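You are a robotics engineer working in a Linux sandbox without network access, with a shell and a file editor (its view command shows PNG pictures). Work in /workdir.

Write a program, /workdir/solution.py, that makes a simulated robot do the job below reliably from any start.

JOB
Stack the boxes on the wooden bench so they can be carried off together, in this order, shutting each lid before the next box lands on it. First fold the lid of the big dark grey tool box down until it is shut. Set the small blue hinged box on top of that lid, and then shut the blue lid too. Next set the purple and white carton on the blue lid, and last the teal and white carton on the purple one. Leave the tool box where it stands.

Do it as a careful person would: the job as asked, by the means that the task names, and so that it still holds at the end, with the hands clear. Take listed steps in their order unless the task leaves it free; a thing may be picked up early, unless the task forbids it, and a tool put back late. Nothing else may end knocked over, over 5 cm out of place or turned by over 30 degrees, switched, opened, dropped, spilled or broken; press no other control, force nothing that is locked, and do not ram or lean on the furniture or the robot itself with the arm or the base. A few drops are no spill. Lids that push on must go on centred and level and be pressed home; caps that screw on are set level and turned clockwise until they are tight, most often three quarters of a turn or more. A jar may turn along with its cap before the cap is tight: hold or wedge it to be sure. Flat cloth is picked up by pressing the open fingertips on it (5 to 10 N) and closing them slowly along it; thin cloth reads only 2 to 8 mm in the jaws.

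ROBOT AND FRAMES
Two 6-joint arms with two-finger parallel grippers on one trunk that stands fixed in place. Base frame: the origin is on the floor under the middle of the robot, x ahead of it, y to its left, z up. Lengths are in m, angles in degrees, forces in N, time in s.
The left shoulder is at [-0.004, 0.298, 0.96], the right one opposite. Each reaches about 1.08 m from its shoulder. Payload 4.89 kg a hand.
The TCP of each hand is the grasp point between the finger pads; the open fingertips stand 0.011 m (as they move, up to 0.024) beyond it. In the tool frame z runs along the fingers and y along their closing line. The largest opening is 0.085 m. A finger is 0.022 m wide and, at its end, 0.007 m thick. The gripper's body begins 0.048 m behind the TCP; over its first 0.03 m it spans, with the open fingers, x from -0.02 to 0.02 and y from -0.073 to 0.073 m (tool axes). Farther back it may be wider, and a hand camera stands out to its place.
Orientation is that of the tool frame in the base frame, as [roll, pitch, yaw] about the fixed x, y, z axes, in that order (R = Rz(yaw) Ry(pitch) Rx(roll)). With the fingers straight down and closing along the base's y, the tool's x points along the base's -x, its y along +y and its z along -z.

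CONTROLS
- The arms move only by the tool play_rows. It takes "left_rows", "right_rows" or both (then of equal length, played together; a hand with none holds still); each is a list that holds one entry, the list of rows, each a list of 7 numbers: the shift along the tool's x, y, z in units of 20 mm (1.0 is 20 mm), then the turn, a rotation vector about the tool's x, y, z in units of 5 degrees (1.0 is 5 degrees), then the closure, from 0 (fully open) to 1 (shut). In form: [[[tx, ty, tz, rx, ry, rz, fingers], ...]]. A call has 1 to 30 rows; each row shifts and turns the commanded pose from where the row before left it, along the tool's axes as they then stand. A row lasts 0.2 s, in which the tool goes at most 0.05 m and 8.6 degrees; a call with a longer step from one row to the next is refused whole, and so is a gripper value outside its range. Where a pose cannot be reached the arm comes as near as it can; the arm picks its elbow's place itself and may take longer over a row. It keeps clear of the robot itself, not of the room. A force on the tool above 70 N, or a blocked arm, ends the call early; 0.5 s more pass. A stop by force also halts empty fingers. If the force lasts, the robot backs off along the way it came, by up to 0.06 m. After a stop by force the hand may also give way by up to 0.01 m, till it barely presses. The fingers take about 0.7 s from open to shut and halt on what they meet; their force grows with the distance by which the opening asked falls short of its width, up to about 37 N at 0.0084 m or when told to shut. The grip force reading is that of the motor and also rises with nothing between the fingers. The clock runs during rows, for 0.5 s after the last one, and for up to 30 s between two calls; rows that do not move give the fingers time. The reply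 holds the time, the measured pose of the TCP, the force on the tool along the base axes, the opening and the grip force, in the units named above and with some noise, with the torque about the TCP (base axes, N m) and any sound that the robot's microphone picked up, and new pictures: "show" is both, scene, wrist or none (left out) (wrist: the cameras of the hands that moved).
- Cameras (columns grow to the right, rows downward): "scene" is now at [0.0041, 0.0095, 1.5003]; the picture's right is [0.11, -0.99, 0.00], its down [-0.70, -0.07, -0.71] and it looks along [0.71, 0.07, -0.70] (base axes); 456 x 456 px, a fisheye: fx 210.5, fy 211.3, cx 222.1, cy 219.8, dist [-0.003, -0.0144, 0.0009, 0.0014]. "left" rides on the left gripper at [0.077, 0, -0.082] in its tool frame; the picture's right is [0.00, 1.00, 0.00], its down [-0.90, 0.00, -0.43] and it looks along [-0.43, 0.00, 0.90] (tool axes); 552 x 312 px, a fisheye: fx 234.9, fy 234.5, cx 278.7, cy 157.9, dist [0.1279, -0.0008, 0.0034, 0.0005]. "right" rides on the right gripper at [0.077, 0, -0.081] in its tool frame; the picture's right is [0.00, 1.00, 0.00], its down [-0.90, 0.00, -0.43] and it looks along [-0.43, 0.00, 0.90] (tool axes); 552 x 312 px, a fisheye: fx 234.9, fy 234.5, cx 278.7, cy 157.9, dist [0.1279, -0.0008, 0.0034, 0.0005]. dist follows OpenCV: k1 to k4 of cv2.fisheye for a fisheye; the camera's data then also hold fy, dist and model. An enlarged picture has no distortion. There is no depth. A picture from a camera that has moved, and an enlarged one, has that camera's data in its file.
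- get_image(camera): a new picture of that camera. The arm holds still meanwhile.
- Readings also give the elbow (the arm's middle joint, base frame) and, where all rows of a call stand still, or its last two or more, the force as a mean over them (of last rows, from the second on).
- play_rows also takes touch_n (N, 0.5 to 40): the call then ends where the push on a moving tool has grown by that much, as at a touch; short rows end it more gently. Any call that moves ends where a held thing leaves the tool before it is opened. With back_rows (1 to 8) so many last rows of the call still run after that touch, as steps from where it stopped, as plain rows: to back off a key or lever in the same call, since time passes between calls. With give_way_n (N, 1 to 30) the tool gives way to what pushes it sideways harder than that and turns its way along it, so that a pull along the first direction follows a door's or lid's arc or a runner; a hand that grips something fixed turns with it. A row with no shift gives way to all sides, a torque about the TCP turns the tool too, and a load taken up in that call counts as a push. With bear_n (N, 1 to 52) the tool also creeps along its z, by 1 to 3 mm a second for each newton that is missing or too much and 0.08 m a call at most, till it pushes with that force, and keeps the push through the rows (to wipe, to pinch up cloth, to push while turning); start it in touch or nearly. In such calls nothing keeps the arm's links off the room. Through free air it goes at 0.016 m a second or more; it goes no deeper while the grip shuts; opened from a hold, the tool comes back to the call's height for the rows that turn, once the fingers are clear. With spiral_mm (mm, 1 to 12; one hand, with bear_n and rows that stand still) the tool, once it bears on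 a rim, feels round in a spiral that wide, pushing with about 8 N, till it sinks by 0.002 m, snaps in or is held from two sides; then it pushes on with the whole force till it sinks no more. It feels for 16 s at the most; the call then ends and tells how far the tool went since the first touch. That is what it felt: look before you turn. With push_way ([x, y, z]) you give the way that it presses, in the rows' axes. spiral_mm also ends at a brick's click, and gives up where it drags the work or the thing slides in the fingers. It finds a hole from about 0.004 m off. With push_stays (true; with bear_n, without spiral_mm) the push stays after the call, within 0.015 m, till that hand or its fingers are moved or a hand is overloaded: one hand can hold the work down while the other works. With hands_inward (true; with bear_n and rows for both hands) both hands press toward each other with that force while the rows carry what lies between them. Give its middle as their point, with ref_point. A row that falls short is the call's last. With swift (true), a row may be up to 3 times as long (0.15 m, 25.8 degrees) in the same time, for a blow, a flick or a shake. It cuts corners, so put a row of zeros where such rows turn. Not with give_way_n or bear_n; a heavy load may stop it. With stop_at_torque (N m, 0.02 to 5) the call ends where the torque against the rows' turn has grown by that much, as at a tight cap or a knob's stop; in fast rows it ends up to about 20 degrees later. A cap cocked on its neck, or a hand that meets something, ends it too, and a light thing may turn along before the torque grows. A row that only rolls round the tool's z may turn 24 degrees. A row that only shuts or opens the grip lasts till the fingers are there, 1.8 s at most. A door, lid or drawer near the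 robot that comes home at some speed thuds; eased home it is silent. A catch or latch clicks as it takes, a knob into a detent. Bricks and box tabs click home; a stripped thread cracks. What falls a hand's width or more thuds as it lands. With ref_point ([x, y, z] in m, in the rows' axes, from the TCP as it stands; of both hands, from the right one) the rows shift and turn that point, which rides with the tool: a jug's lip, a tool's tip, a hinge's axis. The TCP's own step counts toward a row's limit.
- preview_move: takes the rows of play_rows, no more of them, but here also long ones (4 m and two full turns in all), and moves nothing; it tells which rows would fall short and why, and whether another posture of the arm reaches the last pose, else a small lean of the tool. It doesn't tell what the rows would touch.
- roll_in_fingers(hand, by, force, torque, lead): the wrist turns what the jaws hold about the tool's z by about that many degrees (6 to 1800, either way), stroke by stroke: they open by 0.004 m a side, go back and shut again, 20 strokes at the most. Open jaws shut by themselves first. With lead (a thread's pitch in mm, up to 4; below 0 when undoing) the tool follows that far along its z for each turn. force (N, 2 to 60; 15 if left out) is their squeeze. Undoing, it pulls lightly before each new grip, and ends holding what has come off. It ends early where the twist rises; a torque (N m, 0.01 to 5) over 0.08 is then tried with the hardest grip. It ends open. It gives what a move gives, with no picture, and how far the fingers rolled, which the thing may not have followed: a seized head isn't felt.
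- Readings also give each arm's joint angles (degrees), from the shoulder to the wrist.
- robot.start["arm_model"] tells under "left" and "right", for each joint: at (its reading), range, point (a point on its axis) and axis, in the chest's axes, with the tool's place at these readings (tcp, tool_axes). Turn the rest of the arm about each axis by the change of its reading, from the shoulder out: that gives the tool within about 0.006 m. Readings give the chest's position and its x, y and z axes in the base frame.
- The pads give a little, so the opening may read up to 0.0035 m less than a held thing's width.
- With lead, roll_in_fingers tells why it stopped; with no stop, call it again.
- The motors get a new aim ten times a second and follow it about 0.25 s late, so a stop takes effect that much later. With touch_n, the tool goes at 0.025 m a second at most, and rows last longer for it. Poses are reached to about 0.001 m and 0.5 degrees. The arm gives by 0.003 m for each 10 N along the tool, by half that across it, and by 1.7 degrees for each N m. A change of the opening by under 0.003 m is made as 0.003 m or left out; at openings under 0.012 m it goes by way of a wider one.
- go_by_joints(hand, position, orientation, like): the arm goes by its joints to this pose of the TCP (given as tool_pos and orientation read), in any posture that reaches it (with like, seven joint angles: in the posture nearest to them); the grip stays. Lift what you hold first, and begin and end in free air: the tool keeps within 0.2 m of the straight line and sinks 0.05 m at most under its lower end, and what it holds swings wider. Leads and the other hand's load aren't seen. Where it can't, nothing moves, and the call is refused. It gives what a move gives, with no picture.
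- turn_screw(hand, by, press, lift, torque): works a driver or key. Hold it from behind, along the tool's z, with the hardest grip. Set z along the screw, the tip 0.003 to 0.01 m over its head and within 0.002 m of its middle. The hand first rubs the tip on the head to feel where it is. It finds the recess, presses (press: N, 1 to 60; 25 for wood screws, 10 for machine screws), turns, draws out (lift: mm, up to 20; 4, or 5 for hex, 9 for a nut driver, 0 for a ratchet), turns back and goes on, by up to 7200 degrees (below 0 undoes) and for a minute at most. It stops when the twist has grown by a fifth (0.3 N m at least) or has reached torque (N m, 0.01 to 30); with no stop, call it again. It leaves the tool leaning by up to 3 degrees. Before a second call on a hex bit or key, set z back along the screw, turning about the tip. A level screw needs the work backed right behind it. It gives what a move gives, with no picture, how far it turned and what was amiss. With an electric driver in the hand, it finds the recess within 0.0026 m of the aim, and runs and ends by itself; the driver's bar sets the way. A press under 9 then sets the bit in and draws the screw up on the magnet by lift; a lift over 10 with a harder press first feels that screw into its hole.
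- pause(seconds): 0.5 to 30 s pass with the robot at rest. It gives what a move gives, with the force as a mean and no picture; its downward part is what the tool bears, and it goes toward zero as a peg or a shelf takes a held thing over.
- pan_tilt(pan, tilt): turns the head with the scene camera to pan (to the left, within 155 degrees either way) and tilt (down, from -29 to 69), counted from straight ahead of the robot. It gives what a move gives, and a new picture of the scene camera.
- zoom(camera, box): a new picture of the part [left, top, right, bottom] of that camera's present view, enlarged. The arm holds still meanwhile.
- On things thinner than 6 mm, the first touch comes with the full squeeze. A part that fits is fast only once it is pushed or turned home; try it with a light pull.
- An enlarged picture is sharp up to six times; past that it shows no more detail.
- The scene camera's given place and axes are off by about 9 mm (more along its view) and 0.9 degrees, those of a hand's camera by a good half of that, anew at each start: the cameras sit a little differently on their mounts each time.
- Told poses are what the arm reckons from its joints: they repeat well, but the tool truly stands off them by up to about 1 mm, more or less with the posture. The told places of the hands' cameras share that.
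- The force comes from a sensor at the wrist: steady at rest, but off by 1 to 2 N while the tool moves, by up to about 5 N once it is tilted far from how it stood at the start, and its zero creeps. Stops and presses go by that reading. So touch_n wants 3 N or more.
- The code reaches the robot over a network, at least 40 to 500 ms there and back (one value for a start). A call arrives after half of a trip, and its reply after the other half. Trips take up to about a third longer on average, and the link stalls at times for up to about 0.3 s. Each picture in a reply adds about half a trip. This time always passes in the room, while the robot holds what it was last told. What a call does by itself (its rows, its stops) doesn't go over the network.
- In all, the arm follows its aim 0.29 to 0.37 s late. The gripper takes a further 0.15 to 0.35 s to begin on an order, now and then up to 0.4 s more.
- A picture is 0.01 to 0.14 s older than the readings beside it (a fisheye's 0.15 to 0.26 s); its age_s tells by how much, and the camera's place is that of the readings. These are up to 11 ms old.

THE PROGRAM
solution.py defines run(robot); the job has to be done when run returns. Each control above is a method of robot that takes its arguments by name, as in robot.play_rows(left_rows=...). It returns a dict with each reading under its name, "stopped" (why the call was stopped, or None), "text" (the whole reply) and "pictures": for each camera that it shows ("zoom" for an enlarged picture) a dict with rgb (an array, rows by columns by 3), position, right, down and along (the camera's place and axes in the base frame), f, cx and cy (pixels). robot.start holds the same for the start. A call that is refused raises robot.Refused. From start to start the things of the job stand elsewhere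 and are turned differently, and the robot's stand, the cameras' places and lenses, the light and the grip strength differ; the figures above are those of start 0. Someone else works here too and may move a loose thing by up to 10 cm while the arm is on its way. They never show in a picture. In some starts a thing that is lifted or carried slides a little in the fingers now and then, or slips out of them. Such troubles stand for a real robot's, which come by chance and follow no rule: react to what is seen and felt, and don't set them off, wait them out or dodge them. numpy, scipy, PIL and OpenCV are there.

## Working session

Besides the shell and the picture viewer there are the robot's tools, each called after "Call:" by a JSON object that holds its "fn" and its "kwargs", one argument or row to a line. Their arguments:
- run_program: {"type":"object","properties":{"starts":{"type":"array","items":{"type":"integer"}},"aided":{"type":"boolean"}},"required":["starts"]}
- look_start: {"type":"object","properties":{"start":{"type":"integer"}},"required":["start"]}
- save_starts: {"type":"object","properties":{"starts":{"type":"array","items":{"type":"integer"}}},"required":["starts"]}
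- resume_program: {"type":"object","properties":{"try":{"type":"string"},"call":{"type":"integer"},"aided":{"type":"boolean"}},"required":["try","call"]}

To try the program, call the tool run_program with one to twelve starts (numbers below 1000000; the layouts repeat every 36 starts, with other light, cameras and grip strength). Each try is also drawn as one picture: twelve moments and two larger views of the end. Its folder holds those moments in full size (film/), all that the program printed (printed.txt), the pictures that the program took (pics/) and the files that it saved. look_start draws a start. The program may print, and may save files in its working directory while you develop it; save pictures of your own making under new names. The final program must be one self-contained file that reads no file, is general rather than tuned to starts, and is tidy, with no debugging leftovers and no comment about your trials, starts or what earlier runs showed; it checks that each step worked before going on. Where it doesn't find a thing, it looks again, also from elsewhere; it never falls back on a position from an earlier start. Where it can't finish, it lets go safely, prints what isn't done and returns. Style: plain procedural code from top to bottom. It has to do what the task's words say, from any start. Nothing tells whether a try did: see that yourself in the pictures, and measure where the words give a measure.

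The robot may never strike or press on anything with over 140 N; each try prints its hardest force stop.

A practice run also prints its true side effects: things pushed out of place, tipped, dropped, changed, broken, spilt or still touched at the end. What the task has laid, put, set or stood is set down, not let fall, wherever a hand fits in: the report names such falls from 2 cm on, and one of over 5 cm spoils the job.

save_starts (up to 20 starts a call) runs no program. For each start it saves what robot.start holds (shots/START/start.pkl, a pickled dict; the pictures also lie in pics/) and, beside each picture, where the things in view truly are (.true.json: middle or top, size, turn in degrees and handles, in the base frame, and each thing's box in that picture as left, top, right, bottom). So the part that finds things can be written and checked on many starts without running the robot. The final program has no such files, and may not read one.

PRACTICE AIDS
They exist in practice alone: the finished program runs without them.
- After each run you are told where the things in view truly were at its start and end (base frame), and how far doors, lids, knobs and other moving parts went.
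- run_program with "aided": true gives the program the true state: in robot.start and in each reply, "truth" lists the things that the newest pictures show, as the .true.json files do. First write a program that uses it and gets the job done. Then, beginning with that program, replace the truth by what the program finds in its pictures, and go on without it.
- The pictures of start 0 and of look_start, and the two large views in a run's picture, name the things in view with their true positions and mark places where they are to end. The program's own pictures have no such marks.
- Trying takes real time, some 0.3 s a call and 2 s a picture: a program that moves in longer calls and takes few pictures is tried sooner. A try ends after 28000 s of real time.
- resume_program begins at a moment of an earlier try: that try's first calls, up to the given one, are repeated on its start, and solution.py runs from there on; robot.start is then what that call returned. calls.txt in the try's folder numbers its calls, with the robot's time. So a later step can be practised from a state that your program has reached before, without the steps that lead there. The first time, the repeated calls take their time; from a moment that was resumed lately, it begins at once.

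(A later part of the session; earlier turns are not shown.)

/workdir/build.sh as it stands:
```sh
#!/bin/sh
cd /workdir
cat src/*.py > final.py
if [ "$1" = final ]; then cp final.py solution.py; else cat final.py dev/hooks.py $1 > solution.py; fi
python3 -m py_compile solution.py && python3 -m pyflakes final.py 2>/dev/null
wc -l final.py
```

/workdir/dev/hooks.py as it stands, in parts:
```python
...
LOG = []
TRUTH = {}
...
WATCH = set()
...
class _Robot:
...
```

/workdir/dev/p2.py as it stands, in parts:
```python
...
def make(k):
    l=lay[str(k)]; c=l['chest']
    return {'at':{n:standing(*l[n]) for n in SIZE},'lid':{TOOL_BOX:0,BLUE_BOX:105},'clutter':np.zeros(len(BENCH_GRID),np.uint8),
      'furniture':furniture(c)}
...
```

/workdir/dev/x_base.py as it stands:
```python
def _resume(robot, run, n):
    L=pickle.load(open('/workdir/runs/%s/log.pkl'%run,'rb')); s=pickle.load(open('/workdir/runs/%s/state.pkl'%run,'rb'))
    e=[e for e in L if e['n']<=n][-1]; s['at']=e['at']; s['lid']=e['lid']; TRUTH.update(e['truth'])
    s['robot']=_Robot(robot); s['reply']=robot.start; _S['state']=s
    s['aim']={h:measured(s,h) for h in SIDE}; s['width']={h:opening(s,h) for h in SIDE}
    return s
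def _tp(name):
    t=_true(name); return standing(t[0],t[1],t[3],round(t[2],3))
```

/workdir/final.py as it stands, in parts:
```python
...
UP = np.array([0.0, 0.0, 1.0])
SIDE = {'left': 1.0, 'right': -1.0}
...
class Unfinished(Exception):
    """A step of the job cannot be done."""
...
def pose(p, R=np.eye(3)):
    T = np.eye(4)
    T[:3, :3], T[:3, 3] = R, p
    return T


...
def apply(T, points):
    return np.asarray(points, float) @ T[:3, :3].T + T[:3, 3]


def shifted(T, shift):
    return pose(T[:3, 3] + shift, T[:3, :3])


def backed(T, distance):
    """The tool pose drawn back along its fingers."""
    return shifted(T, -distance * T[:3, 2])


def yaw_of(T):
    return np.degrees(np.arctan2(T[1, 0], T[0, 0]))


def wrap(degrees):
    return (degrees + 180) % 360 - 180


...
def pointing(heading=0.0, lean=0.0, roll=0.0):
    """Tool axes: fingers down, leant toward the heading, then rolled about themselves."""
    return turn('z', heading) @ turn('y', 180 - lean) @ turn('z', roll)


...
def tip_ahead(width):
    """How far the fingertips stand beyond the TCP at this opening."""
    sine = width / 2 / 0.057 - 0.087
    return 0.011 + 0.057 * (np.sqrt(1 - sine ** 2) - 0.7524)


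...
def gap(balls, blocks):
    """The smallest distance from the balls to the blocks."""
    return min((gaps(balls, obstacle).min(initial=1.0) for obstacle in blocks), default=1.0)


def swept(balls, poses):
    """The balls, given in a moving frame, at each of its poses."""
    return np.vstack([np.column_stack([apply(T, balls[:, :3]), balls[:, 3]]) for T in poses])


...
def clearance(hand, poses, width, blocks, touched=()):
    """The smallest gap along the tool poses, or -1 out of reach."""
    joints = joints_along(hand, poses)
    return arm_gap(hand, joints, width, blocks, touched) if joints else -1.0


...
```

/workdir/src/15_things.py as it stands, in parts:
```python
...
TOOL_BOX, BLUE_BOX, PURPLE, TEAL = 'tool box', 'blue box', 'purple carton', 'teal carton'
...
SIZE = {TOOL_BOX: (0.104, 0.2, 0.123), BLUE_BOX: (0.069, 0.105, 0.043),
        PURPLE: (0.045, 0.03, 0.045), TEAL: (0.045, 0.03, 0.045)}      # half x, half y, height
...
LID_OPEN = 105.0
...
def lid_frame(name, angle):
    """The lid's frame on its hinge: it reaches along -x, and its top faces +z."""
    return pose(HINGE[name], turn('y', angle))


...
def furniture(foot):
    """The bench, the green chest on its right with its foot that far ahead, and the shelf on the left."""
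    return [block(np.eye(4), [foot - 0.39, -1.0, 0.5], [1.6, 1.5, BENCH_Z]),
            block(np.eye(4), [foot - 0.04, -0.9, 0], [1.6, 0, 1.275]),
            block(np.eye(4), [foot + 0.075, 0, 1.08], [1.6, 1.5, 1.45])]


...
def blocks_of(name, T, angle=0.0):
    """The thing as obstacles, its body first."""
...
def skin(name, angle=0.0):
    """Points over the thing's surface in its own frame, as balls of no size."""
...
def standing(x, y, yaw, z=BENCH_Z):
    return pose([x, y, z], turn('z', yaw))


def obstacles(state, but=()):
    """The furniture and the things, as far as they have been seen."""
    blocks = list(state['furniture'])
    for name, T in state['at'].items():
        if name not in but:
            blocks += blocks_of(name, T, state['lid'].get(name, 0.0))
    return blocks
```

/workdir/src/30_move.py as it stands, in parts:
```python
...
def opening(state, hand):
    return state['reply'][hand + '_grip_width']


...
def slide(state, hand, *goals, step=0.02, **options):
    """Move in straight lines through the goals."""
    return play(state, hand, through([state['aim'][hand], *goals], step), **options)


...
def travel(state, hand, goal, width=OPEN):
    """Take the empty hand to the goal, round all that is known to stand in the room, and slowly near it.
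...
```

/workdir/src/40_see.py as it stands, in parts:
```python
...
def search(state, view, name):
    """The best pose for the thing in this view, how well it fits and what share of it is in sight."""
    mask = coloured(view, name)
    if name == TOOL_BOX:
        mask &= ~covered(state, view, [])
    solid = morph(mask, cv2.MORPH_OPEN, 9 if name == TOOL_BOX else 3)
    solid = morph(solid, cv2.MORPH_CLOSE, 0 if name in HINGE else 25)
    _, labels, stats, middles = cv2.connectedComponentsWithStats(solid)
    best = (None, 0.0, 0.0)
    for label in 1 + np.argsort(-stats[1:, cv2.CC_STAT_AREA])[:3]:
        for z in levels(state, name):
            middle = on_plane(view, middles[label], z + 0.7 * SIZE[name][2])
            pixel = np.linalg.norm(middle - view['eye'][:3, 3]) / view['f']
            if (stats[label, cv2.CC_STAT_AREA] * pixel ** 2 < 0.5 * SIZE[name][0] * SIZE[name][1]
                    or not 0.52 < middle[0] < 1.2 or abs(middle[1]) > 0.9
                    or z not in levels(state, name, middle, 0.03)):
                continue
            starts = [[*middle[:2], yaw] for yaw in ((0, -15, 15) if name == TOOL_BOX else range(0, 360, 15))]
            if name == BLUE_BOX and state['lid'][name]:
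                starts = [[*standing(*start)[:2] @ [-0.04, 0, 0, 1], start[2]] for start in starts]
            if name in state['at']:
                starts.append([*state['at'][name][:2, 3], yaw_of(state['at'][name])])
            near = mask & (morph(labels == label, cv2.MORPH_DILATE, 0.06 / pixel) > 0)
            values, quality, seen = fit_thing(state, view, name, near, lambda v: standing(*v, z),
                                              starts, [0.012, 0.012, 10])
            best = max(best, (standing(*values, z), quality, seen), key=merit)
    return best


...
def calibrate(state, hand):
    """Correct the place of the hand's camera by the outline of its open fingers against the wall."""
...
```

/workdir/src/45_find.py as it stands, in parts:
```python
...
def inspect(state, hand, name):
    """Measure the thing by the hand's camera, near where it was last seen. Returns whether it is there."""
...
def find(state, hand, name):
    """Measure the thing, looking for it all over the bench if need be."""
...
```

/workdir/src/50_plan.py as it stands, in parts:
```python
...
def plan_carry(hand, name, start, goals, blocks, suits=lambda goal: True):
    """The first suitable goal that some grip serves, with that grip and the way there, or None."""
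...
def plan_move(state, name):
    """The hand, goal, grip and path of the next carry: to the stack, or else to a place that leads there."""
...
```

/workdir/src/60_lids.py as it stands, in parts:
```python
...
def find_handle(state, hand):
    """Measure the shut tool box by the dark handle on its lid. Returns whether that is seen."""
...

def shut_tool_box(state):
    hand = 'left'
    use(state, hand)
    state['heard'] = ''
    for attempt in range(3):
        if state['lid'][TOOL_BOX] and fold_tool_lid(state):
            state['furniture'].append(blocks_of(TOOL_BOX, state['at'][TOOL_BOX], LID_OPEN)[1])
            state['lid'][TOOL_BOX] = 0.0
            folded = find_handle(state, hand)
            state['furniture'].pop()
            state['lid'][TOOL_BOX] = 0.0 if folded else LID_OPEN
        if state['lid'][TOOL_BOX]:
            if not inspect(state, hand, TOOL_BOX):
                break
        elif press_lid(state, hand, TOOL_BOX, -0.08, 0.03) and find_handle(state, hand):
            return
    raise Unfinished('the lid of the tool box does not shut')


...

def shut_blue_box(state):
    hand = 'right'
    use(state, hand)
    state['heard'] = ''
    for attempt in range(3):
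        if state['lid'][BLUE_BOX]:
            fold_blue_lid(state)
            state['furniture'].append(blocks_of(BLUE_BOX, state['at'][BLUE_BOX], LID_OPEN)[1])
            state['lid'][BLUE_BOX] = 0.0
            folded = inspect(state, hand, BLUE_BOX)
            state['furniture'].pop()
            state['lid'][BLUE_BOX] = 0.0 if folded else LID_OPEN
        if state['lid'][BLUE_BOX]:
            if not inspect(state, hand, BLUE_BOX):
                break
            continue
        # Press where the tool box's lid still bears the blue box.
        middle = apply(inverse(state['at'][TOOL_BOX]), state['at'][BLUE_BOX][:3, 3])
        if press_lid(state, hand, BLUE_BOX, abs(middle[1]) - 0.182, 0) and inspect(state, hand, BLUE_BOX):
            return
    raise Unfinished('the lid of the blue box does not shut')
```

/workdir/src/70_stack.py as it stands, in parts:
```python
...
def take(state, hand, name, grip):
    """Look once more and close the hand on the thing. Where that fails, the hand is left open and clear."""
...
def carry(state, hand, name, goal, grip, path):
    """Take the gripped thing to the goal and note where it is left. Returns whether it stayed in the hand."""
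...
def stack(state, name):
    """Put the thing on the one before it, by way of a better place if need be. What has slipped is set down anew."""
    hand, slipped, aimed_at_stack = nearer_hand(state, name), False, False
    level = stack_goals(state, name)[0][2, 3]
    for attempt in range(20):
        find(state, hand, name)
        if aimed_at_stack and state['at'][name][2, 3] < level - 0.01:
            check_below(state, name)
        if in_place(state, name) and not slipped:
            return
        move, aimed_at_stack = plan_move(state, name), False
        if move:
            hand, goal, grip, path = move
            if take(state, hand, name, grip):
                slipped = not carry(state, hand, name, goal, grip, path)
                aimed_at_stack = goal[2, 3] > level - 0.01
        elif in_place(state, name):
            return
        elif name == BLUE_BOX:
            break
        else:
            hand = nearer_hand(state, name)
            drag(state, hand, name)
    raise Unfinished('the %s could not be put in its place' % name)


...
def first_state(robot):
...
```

Call:
{"fn": "run_program", "kwargs": {
  "starts": [1008,1009,1011,1014,1018,1021,1024,1028,1030,1035,1036,1037]
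}}

```text
start 1008: the program ran to its end; ended at 455 s after 169 calls; force stops 0; side effects: none; picture: runs/044_start1008/film.png
truly, at the start (base frame, m): second tool box lid middle [0.99, 0.1, 1.117], turned to 105.0 degrees (shut 0.0, open 105.0); lunch box middle [0.695, -0.445, 0.921], turned 81.0 degrees; lunch box lid middle [0.584, -0.428, 1.01], turned to 105.0 degrees (shut 0.0, open 105.0); staple carton middle [0.975, 0.422, 0.922], turned 49.0 degrees; anchor carton middle [0.713, 0.374, 0.922], turned 113.0 degrees
truly, at the end (base frame, m): second tool box lid middle [0.814, 0.1, 1.067], turned to -0.0 degrees (shut 0.0, open 105.0); lunch box middle [0.811, -0.054, 1.101], turned -2.0 degrees; lunch box lid middle [0.811, -0.057, 1.146], turned to -0.0 degrees (shut 0.0, open 105.0); staple carton middle [0.811, -0.045, 1.176], turned -17.0 degrees; anchor carton middle [0.81, -0.044, 1.221], turned 163.0 degrees
truly, parts that move: second tool box lid turns from 0 (shut) to 105 (open) degrees: 105 at the start, -0 to 105 on the way, -0 at the end; lunch box lid turns from 0 (shut) to 105 (open) degrees: 105 at the start, -0 to 105 on the way, -0 at the end; key blank drawer slides from 0 (shut) to 160 (open) mm: 0 at the start, 0 to 0 on the way, 0 at the end; cord cleat drawer slides from 0 (shut) to 160 (open) mm: 0 at the start, 0 to 0 on the way, 0 at the end; mending plate drawer slides from 0 (shut) to 160 (open) mm: -0 at the start, -0 to -0 on the way, -0 at the end; closet rod socket drawer slides from 0 (shut) to 160 (open) mm: -0 at the start, -0 to -0 on the way, -0 at the end; stair button drawer slides from 0 (shut) to 160 (open) mm: 0 at the start, 0 to 0 on the way, 0 at the end; hinge pin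 drawer slides from 0 (shut) to 160 (open) mm: 0 at the start, 0 to 0 on the way, 0 at the end
The boxes are shut and stacked.

start 1009: the program ran to its end; ended at 523 s after 194 calls; force stops 0; side effects: none; picture: runs/044_start1009/film.png
truly, at the start (base frame, m): second tool box lid middle [1.008, 0.05, 1.117], turned to 105.0 degrees (shut 0.0, open 105.0); lunch box middle [0.733, -0.5, 0.921], turned 104.0 degrees; lunch box lid middle [0.625, -0.528, 1.01], turned to 105.0 degrees (shut 0.0, open 105.0); staple carton middle [0.714, 0.338, 0.922], turned -53.0 degrees
truly, at the end (base frame, m): second tool box lid middle [0.831, 0.05, 1.067], turned to -0.0 degrees (shut 0.0, open 105.0); lunch box middle [0.832, -0.105, 1.101], turned -2.0 degrees; lunch box lid middle [0.832, -0.108, 1.146], turned to -0.0 degrees (shut 0.0, open 105.0); staple carton middle [0.839, -0.096, 1.176], turned -31.0 degrees; anchor carton middle [0.838, -0.095, 1.221], turned -17.0 degrees
truly, parts that move: second tool box lid turns from 0 (shut) to 105 (open) degrees: 105 at the start, -0 to 105 on the way, -0 at the end; lunch box lid turns from 0 (shut) to 105 (open) degrees: 105 at the start, -0 to 105 on the way, -0 at the end; key blank drawer slides from 0 (shut) to 160 (open) mm: 0 at the start, 0 to 0 on the way, 0 at the end; cord cleat drawer slides from 0 (shut) to 160 (open) mm: 0 at the start, 0 to 0 on the way, 0 at the end; mending plate drawer slides from 0 (shut) to 160 (open) mm: -0 at the start, -0 to -0 on the way, -0 at the end; closet rod socket drawer slides from 0 (shut) to 160 (open) mm: -0 at the start, -0 to -0 on the way, -0 at the end; stair button drawer slides from 0 (shut) to 160 (open) mm: 0 at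 the start, 0 to 0 on the way, 0 at the end; hinge pin drawer slides from 0 (shut) to 160 (open) mm: 0 at the start, 0 to 0 on the way, 0 at the end
The boxes are shut and stacked.

start 1011: the program ran to its end; ended at 784 s after 324 calls; force stops 0; side effects: none; picture: runs/044_start1011/film.png
truly, at the start (base frame, m): second tool box lid middle [0.945, -0.028, 1.117], turned to 105.0 degrees (shut 0.0, open 105.0); lunch box middle [0.778, -0.592, 0.921], turned 29.0 degrees; lunch box lid middle [0.724, -0.494, 1.01], turned to 105.0 degrees (shut 0.0, open 105.0); staple carton middle [0.66, 0.469, 0.922], turned -128.0 degrees; anchor carton middle [0.698, 0.236, 0.922], turned 14.0 degrees
truly, at the end (base frame, m): second tool box lid middle [0.769, -0.028, 1.067], turned to -0.0 degrees (shut 0.0, open 105.0); lunch box middle [0.754, -0.472, 0.922], turned 40.0 degrees; lunch box lid middle [0.755, -0.473, 0.97], turned to 2.6 degrees (shut 0.0, open 105.0); staple carton middle [0.66, 0.469, 0.922], turned -128.0 degrees; anchor carton middle [0.698, 0.236, 0.922], turned 14.0 degrees
truly, parts that move: second tool box lid turns from 0 (shut) to 105 (open) degrees: 105 at the start, -0 to 105 on the way, -0 at the end; lunch box lid turns from 0 (shut) to 105 (open) degrees: 105 at the start, 2.6 to 105 on the way, 2.6 at the end; key blank drawer slides from 0 (shut) to 160 (open) mm: -0 at the start, -0 to -0 on the way, -0 at the end; cord cleat drawer slides from 0 (shut) to 160 (open) mm: 0 at the start, 0 to 0 on the way, 0 at the end; mending plate drawer slides from 0 (shut) to 160 (open) mm: -0 at the start, -0 to -0 on the way, -0 at the end; top fitting chest drawer slides from 0 (shut) to 215 (open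) mm: 0 at the start, 0 to 0 on the way, 0 at the end; second fitting chest drawer slides from 0 (shut) to 215 (open) mm: 0 at the start, 0 to 0 on the way, 0 at the end; third fitting chest drawer slides from 0 (shut) to 215 (open) mm: 0 at the start, 0 to 0 on the way, 0 at the end
Could not set the blue box on the tool box: the blue box is not to be found.
Could not set the blue box on the tool box: the blue box is not to be found.
Not done: set the blue box on the tool box; shut the blue box; set the purple carton on the blue box; set the teal carton on the purple one.

start 1014: the program ran to its end; ended at 706 s after 275 calls; force stops 0; side effects: none; picture: runs/044_start1014/film.png
truly, at the start (base frame, m): second tool box lid middle [0.99, 0.0, 1.117], turned to 105.0 degrees (shut 0.0, open 105.0); lunch box middle [0.713, -0.365, 0.921], turned 178.0 degrees; lunch box lid middle [0.71, -0.477, 1.01], turned to 105.0 degrees (shut 0.0, open 105.0); staple carton middle [0.682, 0.436, 0.922], turned -114.0 degrees; anchor carton middle [0.99, 0.183, 0.922], turned -27.0 degrees
truly, at the end (base frame, m): second tool box lid middle [0.814, 0.0, 1.067], turned to -0.0 degrees (shut 0.0, open 105.0); lunch box middle [0.812, -0.16, 1.101], turned -2.0 degrees; lunch box lid middle [0.812, -0.163, 1.146], turned to -0.0 degrees (shut 0.0, open 105.0); staple carton middle [0.816, -0.153, 1.176], turned 163.0 degrees; anchor carton middle [0.815, -0.154, 1.221], turned -17.0 degrees
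truly, parts that move: second tool box lid turns from 0 (shut) to 105 (open) degrees: 105 at the start, -0 to 105 on the way, -0 at the end; lunch box lid turns from 0 (shut) to 105 (open) degrees: 105 at the start, -0 to 105 on the way, -0 at the end; key blank drawer slides from 0 (shut) to 160 (open) mm: -0 at the start, -0 to -0 on the way, -0 at the end; cord cleat drawer slides from 0 (shut) to 160 (open) mm: 0 at the start, 0 to 0 on the way, 0 at the end; mending plate drawer slides from 0 (shut) to 160 (open) mm: -0 at the start, -0 to -0 on the way, -0 at the end; closet rod socket drawer slides from 0 (shut) to 160 (open) mm: -0 at the start, -0 to -0 on the way, -0 at the end; stair button drawer slides from 0 (shut) to 160 (open) mm: 0 at the start, 0 to 0 on the way, 0 at the end; hinge pin drawer slides from 0 (shut) to 160 (open) mm: 0 at the start, 0 to 0 on the way, 0 at the end
The boxes are shut and stacked.

start 1018: the program ran to its end; ended at 431 s after 159 calls; force stops 0; side effects: none; picture: runs/044_start1018/film.png
truly, at the start (base frame, m): second tool box lid middle [0.945, 0.052, 1.117], turned to 105.0 degrees (shut 0.0, open 105.0); lunch box middle [0.744, -0.507, 0.921], turned 60.0 degrees; lunch box lid middle [0.647, -0.451, 1.01], turned to 105.0 degrees (shut 0.0, open 105.0); staple carton middle [0.659, 0.337, 0.922], turned 44.0 degrees; anchor carton middle [0.847, 0.326, 0.922], turned 180.0 degrees
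truly, at the end (base frame, m): second tool box lid middle [0.769, 0.053, 1.067], turned to -0.0 degrees (shut 0.0, open 105.0); lunch box middle [0.765, -0.095, 1.101], turned -3.0 degrees; lunch box lid middle [0.765, -0.098, 1.147], turned to -0.0 degrees (shut 0.0, open 105.0); staple carton middle [0.768, -0.088, 1.176], turned 162.0 degrees; anchor carton middle [0.767, -0.087, 1.221], turned 162.0 degrees
truly, parts that move: second tool box lid turns from 0 (shut) to 105 (open) degrees: 105 at the start, -0 to 105 on the way, -0 at the end; lunch box lid turns from 0 (shut) to 105 (open) degrees: 105 at the start, -0 to 105 on the way, -0 at the end; key blank drawer slides from 0 (shut) to 160 (open) mm: -0 at the start, -0 to -0 on the way, -0 at the end; cord cleat drawer slides from 0 (shut) to 160 (open) mm: 0 at the start, 0 to 0 on the way, 0 at the end; mending plate drawer slides from 0 (shut) to 160 (open) mm: -0 at the start, -0 to -0 on the way, -0 at the end; closet rod socket drawer slides from 0 (shut) to 160 (open) mm: -0 at the start, -0 to -0 on the way, -0 at the end; stair button drawer slides from 0 (shut) to 160 (open) mm: 0 at the start, 0 to 0 on the way, 0 at the end; hinge pin drawer slides from 0 (shut) to 160 (open) mm: 0 at the start, 0 to 0 on the way, 0 at the end
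The boxes are shut and stacked.

start 1021: the program ran to its end; ended at 478 s after 201 calls; force stops 0; side effects: none; picture: runs/044_start1021/film.png
truly, at the start (base frame, m): second tool box lid middle [0.996, 0.05, 1.117], turned to 105.0 degrees (shut 0.0, open 105.0); lunch box middle [0.705, -0.345, 0.921], turned -153.0 degrees; lunch box lid middle [0.756, -0.445, 1.01], turned to 105.0 degrees (shut 0.0, open 105.0); staple carton middle [0.639, 0.144, 0.922], turned 98.0 degrees; anchor carton middle [0.975, 0.356, 0.922], turned 91.0 degrees
truly, at the end (base frame, m): second tool box lid middle [0.819, 0.05, 1.067], turned to -0.0 degrees (shut 0.0, open 105.0); lunch box middle [0.817, -0.107, 1.101], turned -2.0 degrees; lunch box lid middle [0.817, -0.11, 1.146], turned to -0.0 degrees (shut 0.0, open 105.0); staple carton middle [0.819, -0.098, 1.176], turned 163.0 degrees; anchor carton middle [0.818, -0.099, 1.221], turned 162.0 degrees
truly, parts that move: second tool box lid turns from 0 (shut) to 105 (open) degrees: 105 at the start, -0 to 105 on the way, -0 at the end; lunch box lid turns from 0 (shut) to 105 (open) degrees: 105 at the start, -0 to 105 on the way, -0 at the end; key blank drawer slides from 0 (shut) to 160 (open) mm: -0 at the start, -0 to -0 on the way, -0 at the end; cord cleat drawer slides from 0 (shut) to 160 (open) mm: 0 at the start, 0 to 0 on the way, 0 at the end; mending plate drawer slides from 0 (shut) to 160 (open) mm: -0 at the start, -0 to -0 on the way, -0 at the end; stair button drawer slides from 0 (shut) to 160 (open) mm: 0 at the start, 0 to 0 on the way, 0 at the end; top fitting chest drawer slides from 0 (shut) to 215 (open) mm: 0 at the start, 0 to 0 on the way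, 0 at the end; second fitting chest drawer slides from 0 (shut) to 215 (open) mm: 0 at the start, 0 to 0 on the way, 0 at the end
The boxes are shut and stacked.

start 1024: the program ran to its end; ended at 723 s after 302 calls; force stops 0; side effects: none; picture: runs/044_start1024/film.png
truly, at the start (base frame, m): second tool box lid middle [0.995, 0.106, 1.117], turned to 105.0 degrees (shut 0.0, open 105.0); lunch box middle [0.846, -0.215, 0.921], turned -162.0 degrees; lunch box lid middle [0.88, -0.321, 1.01], turned to 105.0 degrees (shut 0.0, open 105.0); staple carton middle [0.698, 0.42, 0.922], turned 166.0 degrees; anchor carton middle [0.784, 0.555, 0.922], turned -83.0 degrees
truly, at the end (base frame, m): second tool box lid middle [0.818, 0.106, 1.067], turned to -0.0 degrees (shut 0.0, open 105.0); lunch box middle [0.817, -0.051, 1.101], turned -1.0 degrees; lunch box lid middle [0.817, -0.054, 1.146], turned to -0.0 degrees (shut 0.0, open 105.0); staple carton middle [0.824, -0.039, 1.176], turned 163.0 degrees; anchor carton middle [0.822, -0.04, 1.221], turned -16.0 degrees
truly, parts that move: second tool box lid turns from 0 (shut) to 105 (open) degrees: 105 at the start, -0 to 105 on the way, -0 at the end; lunch box lid turns from 0 (shut) to 105 (open) degrees: 105 at the start, -0 to 105 on the way, -0 at the end; key blank drawer slides from 0 (shut) to 160 (open) mm: -0 at the start, -0 to -0 on the way, -0 at the end; cord cleat drawer slides from 0 (shut) to 160 (open) mm: 0 at the start, 0 to 0 on the way, 0 at the end; mending plate drawer slides from 0 (shut) to 160 (open) mm: -0 at the start, -0 to -0 on the way, -0 at the end; closet rod socket drawer slides from 0 (shut) to 160 (open) mm: -0 at the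 start, -0 to -0 on the way, -0 at the end; stair button drawer slides from 0 (shut) to 160 (open) mm: 0 at the start, 0 to 0 on the way, 0 at the end; hinge pin drawer slides from 0 (shut) to 160 (open) mm: 0 at the start, 0 to 0 on the way, 0 at the end
The boxes are shut and stacked.

start 1028: the program ran to its end; ended at 595 s after 231 calls; force stops 0; side effects: none; picture: runs/044_start1028/film.png
truly, at the start (base frame, m): second tool box lid middle [0.988, 0.05, 1.117], turned to 105.0 degrees (shut 0.0, open 105.0); lunch box middle [0.745, -0.466, 0.921], turned -42.0 degrees; lunch box lid middle [0.819, -0.382, 1.01], turned to 105.0 degrees (shut 0.0, open 105.0); staple carton middle [0.967, 0.397, 0.922], turned -101.0 degrees
truly, at the end (base frame, m): second tool box lid middle [0.811, 0.05, 1.067], turned to -0.0 degrees (shut 0.0, open 105.0); lunch box middle [0.809, -0.108, 1.101], turned -2.0 degrees; lunch box lid middle [0.809, -0.111, 1.146], turned to -0.0 degrees (shut 0.0, open 105.0); staple carton middle [0.817, -0.1, 1.176], turned -17.0 degrees; anchor carton middle [0.816, -0.1, 1.221], turned -17.0 degrees
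truly, parts that move: second tool box lid turns from 0 (shut) to 105 (open) degrees: 105 at the start, -0 to 105 on the way, -0 at the end; lunch box lid turns from 0 (shut) to 105 (open) degrees: 105 at the start, -0 to 105 on the way, -0 at the end; key blank drawer slides from 0 (shut) to 160 (open) mm: -0 at the start, -0 to -0 on the way, -0 at the end; cord cleat drawer slides from 0 (shut) to 160 (open) mm: 0 at the start, 0 to 0 on the way, 0 at the end; mending plate drawer slides from 0 (shut) to 160 (open) mm: -0 at the start, -0 to -0 on the way, -0 at the end; closet rod socket drawer slides from 0 (shut) to 160 (open) mm: -0 at the start, -0 to -0 on the way, -0 at the end; stair button drawer slides from 0 (shut) to 160 (open) mm: 0 at the start, 0 to 0 on the way, 0 at the end; hinge pin drawer slides from 0 (shut) to 160 (open) mm: 0 at the start, 0 to 0 on the way, 0 at the end
The boxes are shut and stacked.

start 1030: the program ran to its end; ended at 437 s after 174 calls; force stops 0; side effects: none; picture: runs/044_start1030/film.png
truly, at the start (base frame, m): second tool box lid middle [0.94, 0.1, 1.117], turned to 105.0 degrees (shut 0.0, open 105.0); lunch box middle [0.893, -0.255, 0.921], turned 99.0 degrees; lunch box lid middle [0.782, -0.272, 1.01], turned to 105.0 degrees (shut 0.0, open 105.0); staple carton middle [0.703, 0.423, 0.922], turned -87.0 degrees; anchor carton middle [0.908, 0.398, 0.922], turned -77.0 degrees
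truly, at the end (base frame, m): second tool box lid middle [0.764, 0.1, 1.067], turned to -0.0 degrees (shut 0.0, open 105.0); lunch box middle [0.761, -0.054, 1.101], turned -2.0 degrees; lunch box lid middle [0.761, -0.057, 1.146], turned to -0.0 degrees (shut 0.0, open 105.0); staple carton middle [0.764, -0.048, 1.176], turned -17.0 degrees; anchor carton middle [0.761, -0.047, 1.221], turned -17.0 degrees
truly, parts that move: second tool box lid turns from 0 (shut) to 105 (open) degrees: 105 at the start, -0 to 105 on the way, -0 at the end; lunch box lid turns from 0 (shut) to 105 (open) degrees: 105 at the start, -0 to 105 on the way, -0 at the end; key blank drawer slides from 0 (shut) to 160 (open) mm: 0 at the start, 0 to 0 on the way, 0 at the end; cord cleat drawer slides from 0 (shut) to 160 (open) mm: 0 at the start, 0 to 0 on the way, 0 at the end; mending plate drawer slides from 0 (shut) to 160 (open) mm: -0 at the start, -0 to -0 on the way, -0 at the end; top fitting chest drawer slides from 0 (shut) to 215 (open) mm: 0 at the start, 0 to 0 on the way, 0 at the end; second fitting chest drawer slides from 0 (shut) to 215 (open) mm: 0 at the start, 0 to 0 on the way, 0 at the end; third fitting chest drawer slides from 0 (shut) to 215 (open) mm: 0 at the start, 0 to 0 on the way, 0 at the end
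The boxes are shut and stacked.

start 1035: the program ran to its end; ended at 426 s after 160 calls; force stops 0; side effects: none; picture: runs/044_start1035/film.png
truly, at the start (base frame, m): second tool box lid middle [1.004, 0.1, 1.117], turned to 105.0 degrees (shut 0.0, open 105.0); lunch box middle [0.788, -0.5, 0.921], turned -123.0 degrees; lunch box lid middle [0.882, -0.561, 1.01], turned to 105.0 degrees (shut 0.0, open 105.0); staple carton middle [0.751, 0.48, 0.922], turned 122.0 degrees
truly, at the end (base frame, m): second tool box lid middle [0.828, 0.1, 1.067], turned to -0.0 degrees (shut 0.0, open 105.0); lunch box middle [0.825, -0.053, 1.101], turned -1.0 degrees; lunch box lid middle [0.825, -0.056, 1.146], turned to -0.0 degrees (shut 0.0, open 105.0); staple carton middle [0.826, -0.041, 1.176], turned 164.0 degrees; anchor carton middle [0.824, -0.04, 1.221], turned 163.0 degrees
truly, parts that move: second tool box lid turns from 0 (shut) to 105 (open) degrees: 105 at the start, -0 to 105 on the way, -0 at the end; lunch box lid turns from 0 (shut) to 105 (open) degrees: 105 at the start, -0 to 105 on the way, -0 at the end; cord cleat drawer slides from 0 (shut) to 160 (open) mm: 0 at the start, 0 to 0 on the way, 0 at the end; closet rod socket drawer slides from 0 (shut) to 160 (open) mm: -0 at the start, -0 to -0 on the way, -0 at the end; stair button drawer slides from 0 (shut) to 160 (open) mm: 0 at the start, 0 to 0 on the way, 0 at the end; hinge pin drawer slides from 0 (shut) to 160 (open) mm: 0 at the start, 0 to 0 on the way, 0 at the end; top fitting chest drawer slides from 0 (shut) to 215 (open) mm: 0 at the start, 0 to 0 on the way, 0 at the end; second fitting chest drawer slides from 0 (shut) to 215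 (open) mm: 0 at the start, 0 to 0 on the way, 0 at the end
The boxes are shut and stacked.

start 1036: the program ran to its end; ended at 400 s after 157 calls; force stops 0; side effects: none; picture: runs/044_start1036/film.png
truly, at the start (base frame, m): second tool box lid middle [0.918, 0.05, 1.117], turned to 105.0 degrees (shut 0.0, open 105.0); lunch box middle [0.791, -0.419, 0.921], turned -146.0 degrees; lunch box lid middle [0.854, -0.511, 1.01], turned to 105.0 degrees (shut 0.0, open 105.0); staple carton middle [0.9, 0.355, 0.922], turned 34.0 degrees
truly, at the end (base frame, m): second tool box lid middle [0.741, 0.05, 1.067], turned to -0.0 degrees (shut 0.0, open 105.0); lunch box middle [0.737, -0.106, 1.101], turned -2.0 degrees; lunch box lid middle [0.737, -0.109, 1.146], turned to -0.0 degrees (shut 0.0, open 105.0); staple carton middle [0.738, -0.099, 1.176], turned -17.0 degrees; anchor carton middle [0.738, -0.099, 1.221], turned 162.0 degrees
truly, parts that move: second tool box lid turns from 0 (shut) to 105 (open) degrees: 105 at the start, -0 to 105 on the way, -0 at the end; lunch box lid turns from 0 (shut) to 105 (open) degrees: 105 at the start, -0 to 105 on the way, -0 at the end; key blank drawer slides from 0 (shut) to 160 (open) mm: -0 at the start, -0 to -0 on the way, -0 at the end; cord cleat drawer slides from 0 (shut) to 160 (open) mm: 0 at the start, 0 to 0 on the way, 0 at the end; mending plate drawer slides from 0 (shut) to 160 (open) mm: -0 at the start, -0 to -0 on the way, -0 at the end; top fitting chest drawer slides from 0 (shut) to 215 (open) mm: 0 at the start, 0 to 0 on the way, 0 at the end; second fitting chest drawer slides from 0 (shut) to 215 (open) mm: 0 at the start, 0 to 0 on the way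, 0 at the end; third fitting chest drawer slides from 0 (shut) to 215 (open) mm: 0 at the start, 0 to 0 on the way, 0 at the end
The boxes are shut and stacked.

start 1037: the program ran to its end; ended at 491 s after 191 calls; force stops 0; side effects: none; picture: runs/044_start1037/film.png
truly, at the start (base frame, m): second tool box lid middle [0.945, 0.032, 1.117], turned to 105.0 degrees (shut 0.0, open 105.0); lunch box middle [0.715, -0.421, 0.921], turned -166.0 degrees; lunch box lid middle [0.742, -0.529, 1.01], turned to 105.0 degrees (shut 0.0, open 105.0); staple carton middle [0.931, 0.295, 0.922], turned 147.0 degrees
truly, at the end (base frame, m): second tool box lid middle [0.769, 0.032, 1.067], turned to -0.0 degrees (shut 0.0, open 105.0); lunch box middle [0.767, -0.126, 1.101], turned -1.0 degrees; lunch box lid middle [0.767, -0.129, 1.146], turned to -0.0 degrees (shut 0.0, open 105.0); staple carton middle [0.77, -0.116, 1.176], turned 164.0 degrees; anchor carton middle [0.77, -0.119, 1.221], turned -16.0 degrees
truly, parts that move: second tool box lid turns from 0 (shut) to 105 (open) degrees: 105 at the start, -0 to 105 on the way, -0 at the end; lunch box lid turns from 0 (shut) to 105 (open) degrees: 105 at the start, -0 to 105 on the way, -0 at the end; key blank drawer slides from 0 (shut) to 160 (open) mm: -0 at the start, -0 to -0 on the way, -0 at the end; cord cleat drawer slides from 0 (shut) to 160 (open) mm: 0 at the start, 0 to 0 on the way, 0 at the end; mending plate drawer slides from 0 (shut) to 160 (open) mm: -0 at the start, -0 to -0 on the way, -0 at the end; closet rod socket drawer slides from 0 (shut) to 160 (open) mm: -0 at the start, -0 to -0 on the way, -0 at the end; stair button drawer slides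 from 0 (shut) to 160 (open) mm: 0 at the start, 0 to 0 on the way, 0 at the end; hinge pin drawer slides from 0 (shut) to 160 (open) mm: 0 at the start, 0 to 0 on the way, 0 at the end
The boxes are shut and stacked.
```

```bash
cd /workdir && sed -n 50,90p runs/044_start1011/calls.txt | tr '\n' ';' | sed 's/ s play_rows//g'; echo; ls runs/044_start1011/pics | grep png | head -30 | tr '\n' ' '; cat dev/mont.py
```

```text
50 105.6;51 106.7;52 109.3;53 110.6;54 118.4;55 119.6;56 120.7;57 120.9 s zoom;58 128.0;59 130.3;60 131.4;61 135.0;62 136.1;63 136.3 s zoom;64 143.0;65 144.0;66 144.3 s zoom;67 145.5;68 148.4;69 150.9;70 152.6;71 154.9;72 156.9;73 163.3;74 164.4;75 164.6 s zoom;76 168.5;77 175.4;78 177.7;79 178.7;80 178.9 s zoom;81 186.1;82 188.4;83 195.1;84 196.2;85 196.4 s zoom;86 197.6;87 200.4;88 203.0;89 207.3;90 209.7;
000_left.png 000_right.png 000_scene.png 001_scene.png 005_zoom.png 009_zoom.png 012_zoom.png 016_zoom.png 017_zoom.png 018_zoom.png 023_zoom.png 057_zoom.png 072_zoom.png 080_zoom.png 084_zoom.png 095_zoom.png 101_zoom.png 108_zoom.png 119_zoom.png 122_zoom.png 127_zoom.png 129_zoom.png 130_zoom.png 131_zoom.png 135_zoom.png 138_zoom.png 143_zoom.png 150_zoom.png 153_zoom.png 156_zoom.png import sys
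from PIL import Image, ImageDraw
def mont(files, out, cols=3, size=None):
    ims=[Image.open(f).convert('RGB') if isinstance(f,str) else f for f in files]
    if size: ims=[im.resize((size,int(im.height*size/im.width)),Image.LANCZOS) for im in ims]
    w=max(i.width for i in ims); h=max(i.height for i in ims)
    rows=(len(ims)+cols-1)//cols
    M=Image.new('RGB',(w*cols,h*rows))
    for k,im in enumerate(ims):
        M.paste(im,((k%cols)*w,(k//cols)*h))
        if isinstance(files[k],str): ImageDraw.Draw(M).text(((k%cols)*w+3,(k//cols)*h+3),'/'.join(files[k].split('/')[-3::2]),fill=(255,255,0))
    M.save(out)
if __name__=='__main__':
    mont(sys.argv[4:],sys.argv[1],int(sys.argv[2]),int(sys.argv[3]) or None)
```

View /workdir/runs/044_start1011/film.png

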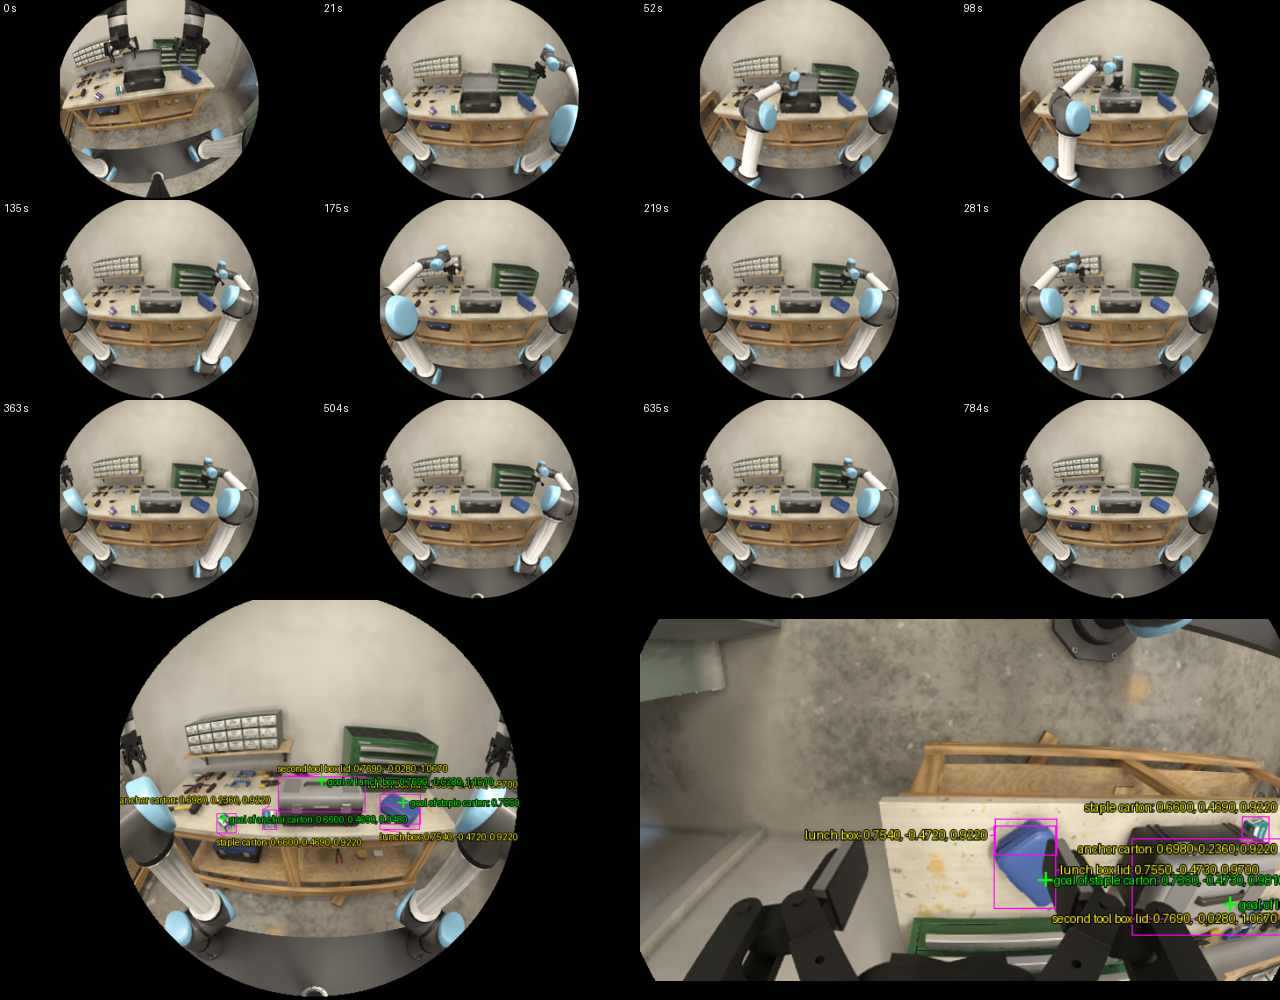

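```bash
cd /workdir && P=runs/044_start1011/pics; python3 dev/mont.py dev/out.png 4 300 $P/095_zoom.png $P/101_zoom.png $P/108_zoom.png $P/119_zoom.png; sed -n 86,100p runs/044_start1011/calls.txt | tr '\n' ';' | sed 's/ s play_rows//g'; echo; for d in runs/043_*; do sed -n '/fold blue/,$p' $d/trace.txt | grep "search blue" | head -2 | sed 's/.*(\(.*\)) err.*q \(....\).*/\1 q\2/' | awk '{printf "%s/%s ", $4, $5}'; done
```

```text
86 197.6;87 200.4;88 203.0;89 207.3;90 209.7;91 211.7;92 217.5;93 218.6;94 218.9 s zoom;95 225.5;96 226.6;97 226.8 s zoom;98 234.0;99 237.5;100 238.6;
88/q0.94 88/q0.92 87/q0.96 87/q0.95 87/q0.94 87/q0.93 87/q0.94 87/q0.93 88/q0.94 88/q0.93 88/q0.95 88/q0.93 89/q0.95 89/q0.94 87/q0.94 88/q0.93 87/q0.94 87/q0.93 87/q0.94 87/q0.93 88/q0.96 88/q0.94 88/q0.93 87/q0.92 
```

View /workdir/dev/out.png

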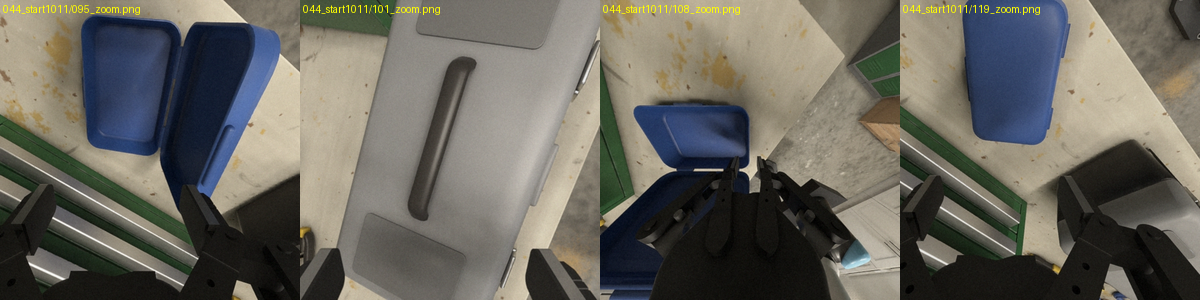

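```bash
cd /workdir && python3 - <<'E'
def sub(p, pairs):
    s=open(p).read()
    for a,b in pairs:
        assert s.count(a)==1,(p,a,s.count(a))
        s=s.replace(a,b)
    open(p,'w').write(s)
sub('src/60_lids.py',[
('''def shut_tool_box(state):''','''def check_lid(state, hand, name):
    """Look whether the lid lies down, keeping clear of where it would stand if it does not."""
    last = state['at'][name]
    state['furniture'].append(blocks_of(name, last, LID_OPEN)[1])
    state['lid'][name] = 0.0
    down = False
    try:
        down = find_handle(state, hand) if name == TOOL_BOX else inspect(state, hand, name)
    finally:
        state['furniture'].pop()
        if not down:
            state['at'][name], state['lid'][name] = last, LID_OPEN
    return down


def shut_tool_box(state):'''),
('''            state['furniture'].append(blocks_of(TOOL_BOX, state['at'][TOOL_BOX], LID_OPEN)[1])
            state['lid'][TOOL_BOX] = 0.0
            folded = find_handle(state, hand)
            state['furniture'].pop()
            state['lid'][TOOL_BOX] = 0.0 if folded else LID_OPEN
''','''            check_lid(state, hand, TOOL_BOX)
'''),
('''            state['furniture'].append(blocks_of(BLUE_BOX, state['at'][BLUE_BOX], LID_OPEN)[1])
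            state['lid'][BLUE_BOX] = 0.0
            folded = inspect(state, hand, BLUE_BOX)
            state['furniture'].pop()
            state['lid'][BLUE_BOX] = 0.0 if folded else LID_OPEN
''','''            check_lid(state, hand, BLUE_BOX)
'''),
('''def shut_blue_box(state):''','''def plan_raise(state, hand):
    """Tool poses that put the shut fingertips under a side of the blue lid and swing it up, or None."""
    T, blocks = state['at'][BLUE_BOX], obstacles(state, [BLUE_BOX])
    stations = [(0.8, -0.025), (0.8, 0.003), (8, 0.007), (22, 0.012), (22, 0.022), *((a, 0.022) for a in range(30, 99, 4))]
    for lean, askew, side, roll in itertools.product((55, 45, 35), (0, 20, -20, 40, -40), (1, -1), (180, 0)):
        R = pointing(askew - 90 * side, lean, roll)
        edge = R @ [0.011 if roll else -0.011, 0, tip_ahead(0)]
        way = [T @ pose(apply(lid_frame(BLUE_BOX, angle), [-0.1, side * (SIZE[BLUE_BOX][1] - depth), 0]) - edge, R)
               for angle, depth in stations]
        way = [shifted(way[0], UP * 0.04), *way, backed(way[-1], 0.05)]
        if clearance(hand, way, 0, blocks) > 0.01:
            return way
    return None


def reopen_blue_box(state, hand):
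    """Raise the blue lid if a slip has thrown it down. Returns whether the box is seen standing open."""
    for attempt in range(4):
        last = state['at'][BLUE_BOX]
        if inspect(state, hand, BLUE_BOX):
            return True
        state['at'][BLUE_BOX] = last
        if not check_lid(state, hand, BLUE_BOX):
            break
        try:
            way = plan_raise(state, hand)
            if way is None:
                raise Unfinished('the lid of the blue box has fallen and is out of reach')
            travel(state, hand, way[0], 0)
            slide(state, hand, *way[1:], step=0.004, touch_n=8)
            slide(state, hand, backed(state['aim'][hand], 0.03))
        finally:
            state['lid'][BLUE_BOX] = LID_OPEN
    return False


def shut_blue_box(state):''')])
sub('src/40_see.py',[
('''            best = max(best, (standing(*values, z), quality, seen), key=merit)
''','''            if name == BLUE_BOX and not state['lid'][name] and name in state['at']:
                # Shut, it looks the same from both ends.
                values[2] += 180 * (abs(wrap(values[2] - yaw_of(state['at'][name]))) > 90)
            best = max(best, (standing(*values, z), quality, seen), key=merit)
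''')])
sub('src/70_stack.py',[
('''        find(state, hand, name)
        if aimed_at_stack''','''        if not (slipped and name == BLUE_BOX and reopen_blue_box(state, hand)):
            find(state, hand, name)
        if aimed_at_stack''')])
E
./build.sh; cat > dev/p5.py <<'E'
import sys; sys.path.insert(0,'/workdir/dev')
from p2 import *
rng=np.random.default_rng(0); n=ok=0; import collections; c=collections.Counter()
for k in range(36):
    s=make(k); s['at'].pop(PURPLE); s['at'].pop(TEAL)
    hand,goal,g,path=plan_move(s,BLUE_BOX)
    for P in path[3:19:3]:
        T=standing(P[0,3]+rng.normal(0,0.015),P[1,3]+rng.normal(0,0.015),yaw_of(P)+rng.normal(0,8))
        if gap(swept(skin(BLUE_BOX,LID_OPEN),[T]),obstacles(s,[BLUE_BOX])[1:])<0.003: c['overlap']+=1; continue
        s2=dict(s,at=dict(s['at'],**{BLUE_BOX:T})); w=plan_raise(s2,'right'); n+=1
        if w: c[round(np.degrees(np.arccos(-w[0][2,2])))]+=1
        else: print(k,np.round(T[:2,3],3),round(yaw_of(T)),np.round((T-s['at'][TOOL_BOX])[:2,3],3))
print(n,c)
E
OMP_NUM_THREADS=1 python3 dev/p5.py
```

```text
1385 final.py
16 [ 0.868 -0.263] -147 [ 0.048 -0.369]
151 Counter({55: 149, 'overlap': 56, 45: 1})
```

```bash
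cd /workdir && cat > dev/x_r.py <<'E'
def fresh(robot):
    R = _Robot(robot)
    pics = {c: R.get_image(camera=c)['pictures'][c] for c in ('scene', 'left', 'right')}
    R.start = dict(robot.start, pictures=pics)
    s = first_state(R); s['width'] = {h: opening(s, h) for h in SIDE}
    s['lid'][TOOL_BOX] = 0.0; s['furniture'] = furniture(0.991)
    return s
def tell(s, tag):
    s['robot'].get_image(camera='right'); s['robot'].get_image(camera='scene'); t = TRUTH['lunch box']
    print(tag, t['centre'], t['yaw'], t['tilt'], 'lid', TRUTH['lunch box lid']['now'])
def knock(s):
    T = s['at'][BLUE_BOX]; ahead = np.degrees(np.arctan2(T[1, 3] + 0.42, T[0, 3]))
    for lean in (0, 15, 30):
      for roll in (0, 90, -90, 180):
        way = [pose(apply(T, [x, 0, z]), pointing(ahead, lean, roll)) for x, z in ((0.175, 0.24), (0.175, 0.19), (0.03, 0.19), (0.03, 0.26))]
        if clearance('right', way, 0, obstacles(s, [BLUE_BOX])) > 0.005:
            travel(s, 'right', way[0], 0); slide(s, 'right', *way[1:], step=0.006); return True
def run(robot):
    s = fresh(robot); hand = 'right'
    s['at'][TOOL_BOX] = standing(0.77, -0.028, 0); s['at'][BLUE_BOX] = shifted(_tp(BLUE_BOX), [0.02, 0.01, 0])
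    calibrate(s, hand); WATCH.add('reopen_blue_box')
    try:
        tell(s, 'start'); print(reopen_blue_box(s, hand)); tell(s, 'after')
        for x, y, yaw in ((0.76, -0.47, 90), (0.8, -0.45, 180), (0.74, -0.48, 235), (0.75, -0.45, -60), (0.72, -0.47, 10)):
            for k in range(3):
                plan = plan_carry(hand, BLUE_BOX, s['at'][BLUE_BOX], [standing(x, y, yaw)], obstacles(s, [BLUE_BOX]))
                done = not plan or (take(s, hand, BLUE_BOX, plan[1]) and carry(s, hand, BLUE_BOX, *plan))
                reopen_blue_box(s, hand)
                if done: break
            knock(s); tell(s, 'knocked'); print(reopen_blue_box(s, hand)); tell(s, 'after')
    except Unfinished as e: print('Not done', e)
    finally: pickle.dump(LOG, open('log.pkl', 'wb'))
E
./build.sh "dev/x_base.py dev/x_r.py"
```

```text
1385 final.py
```

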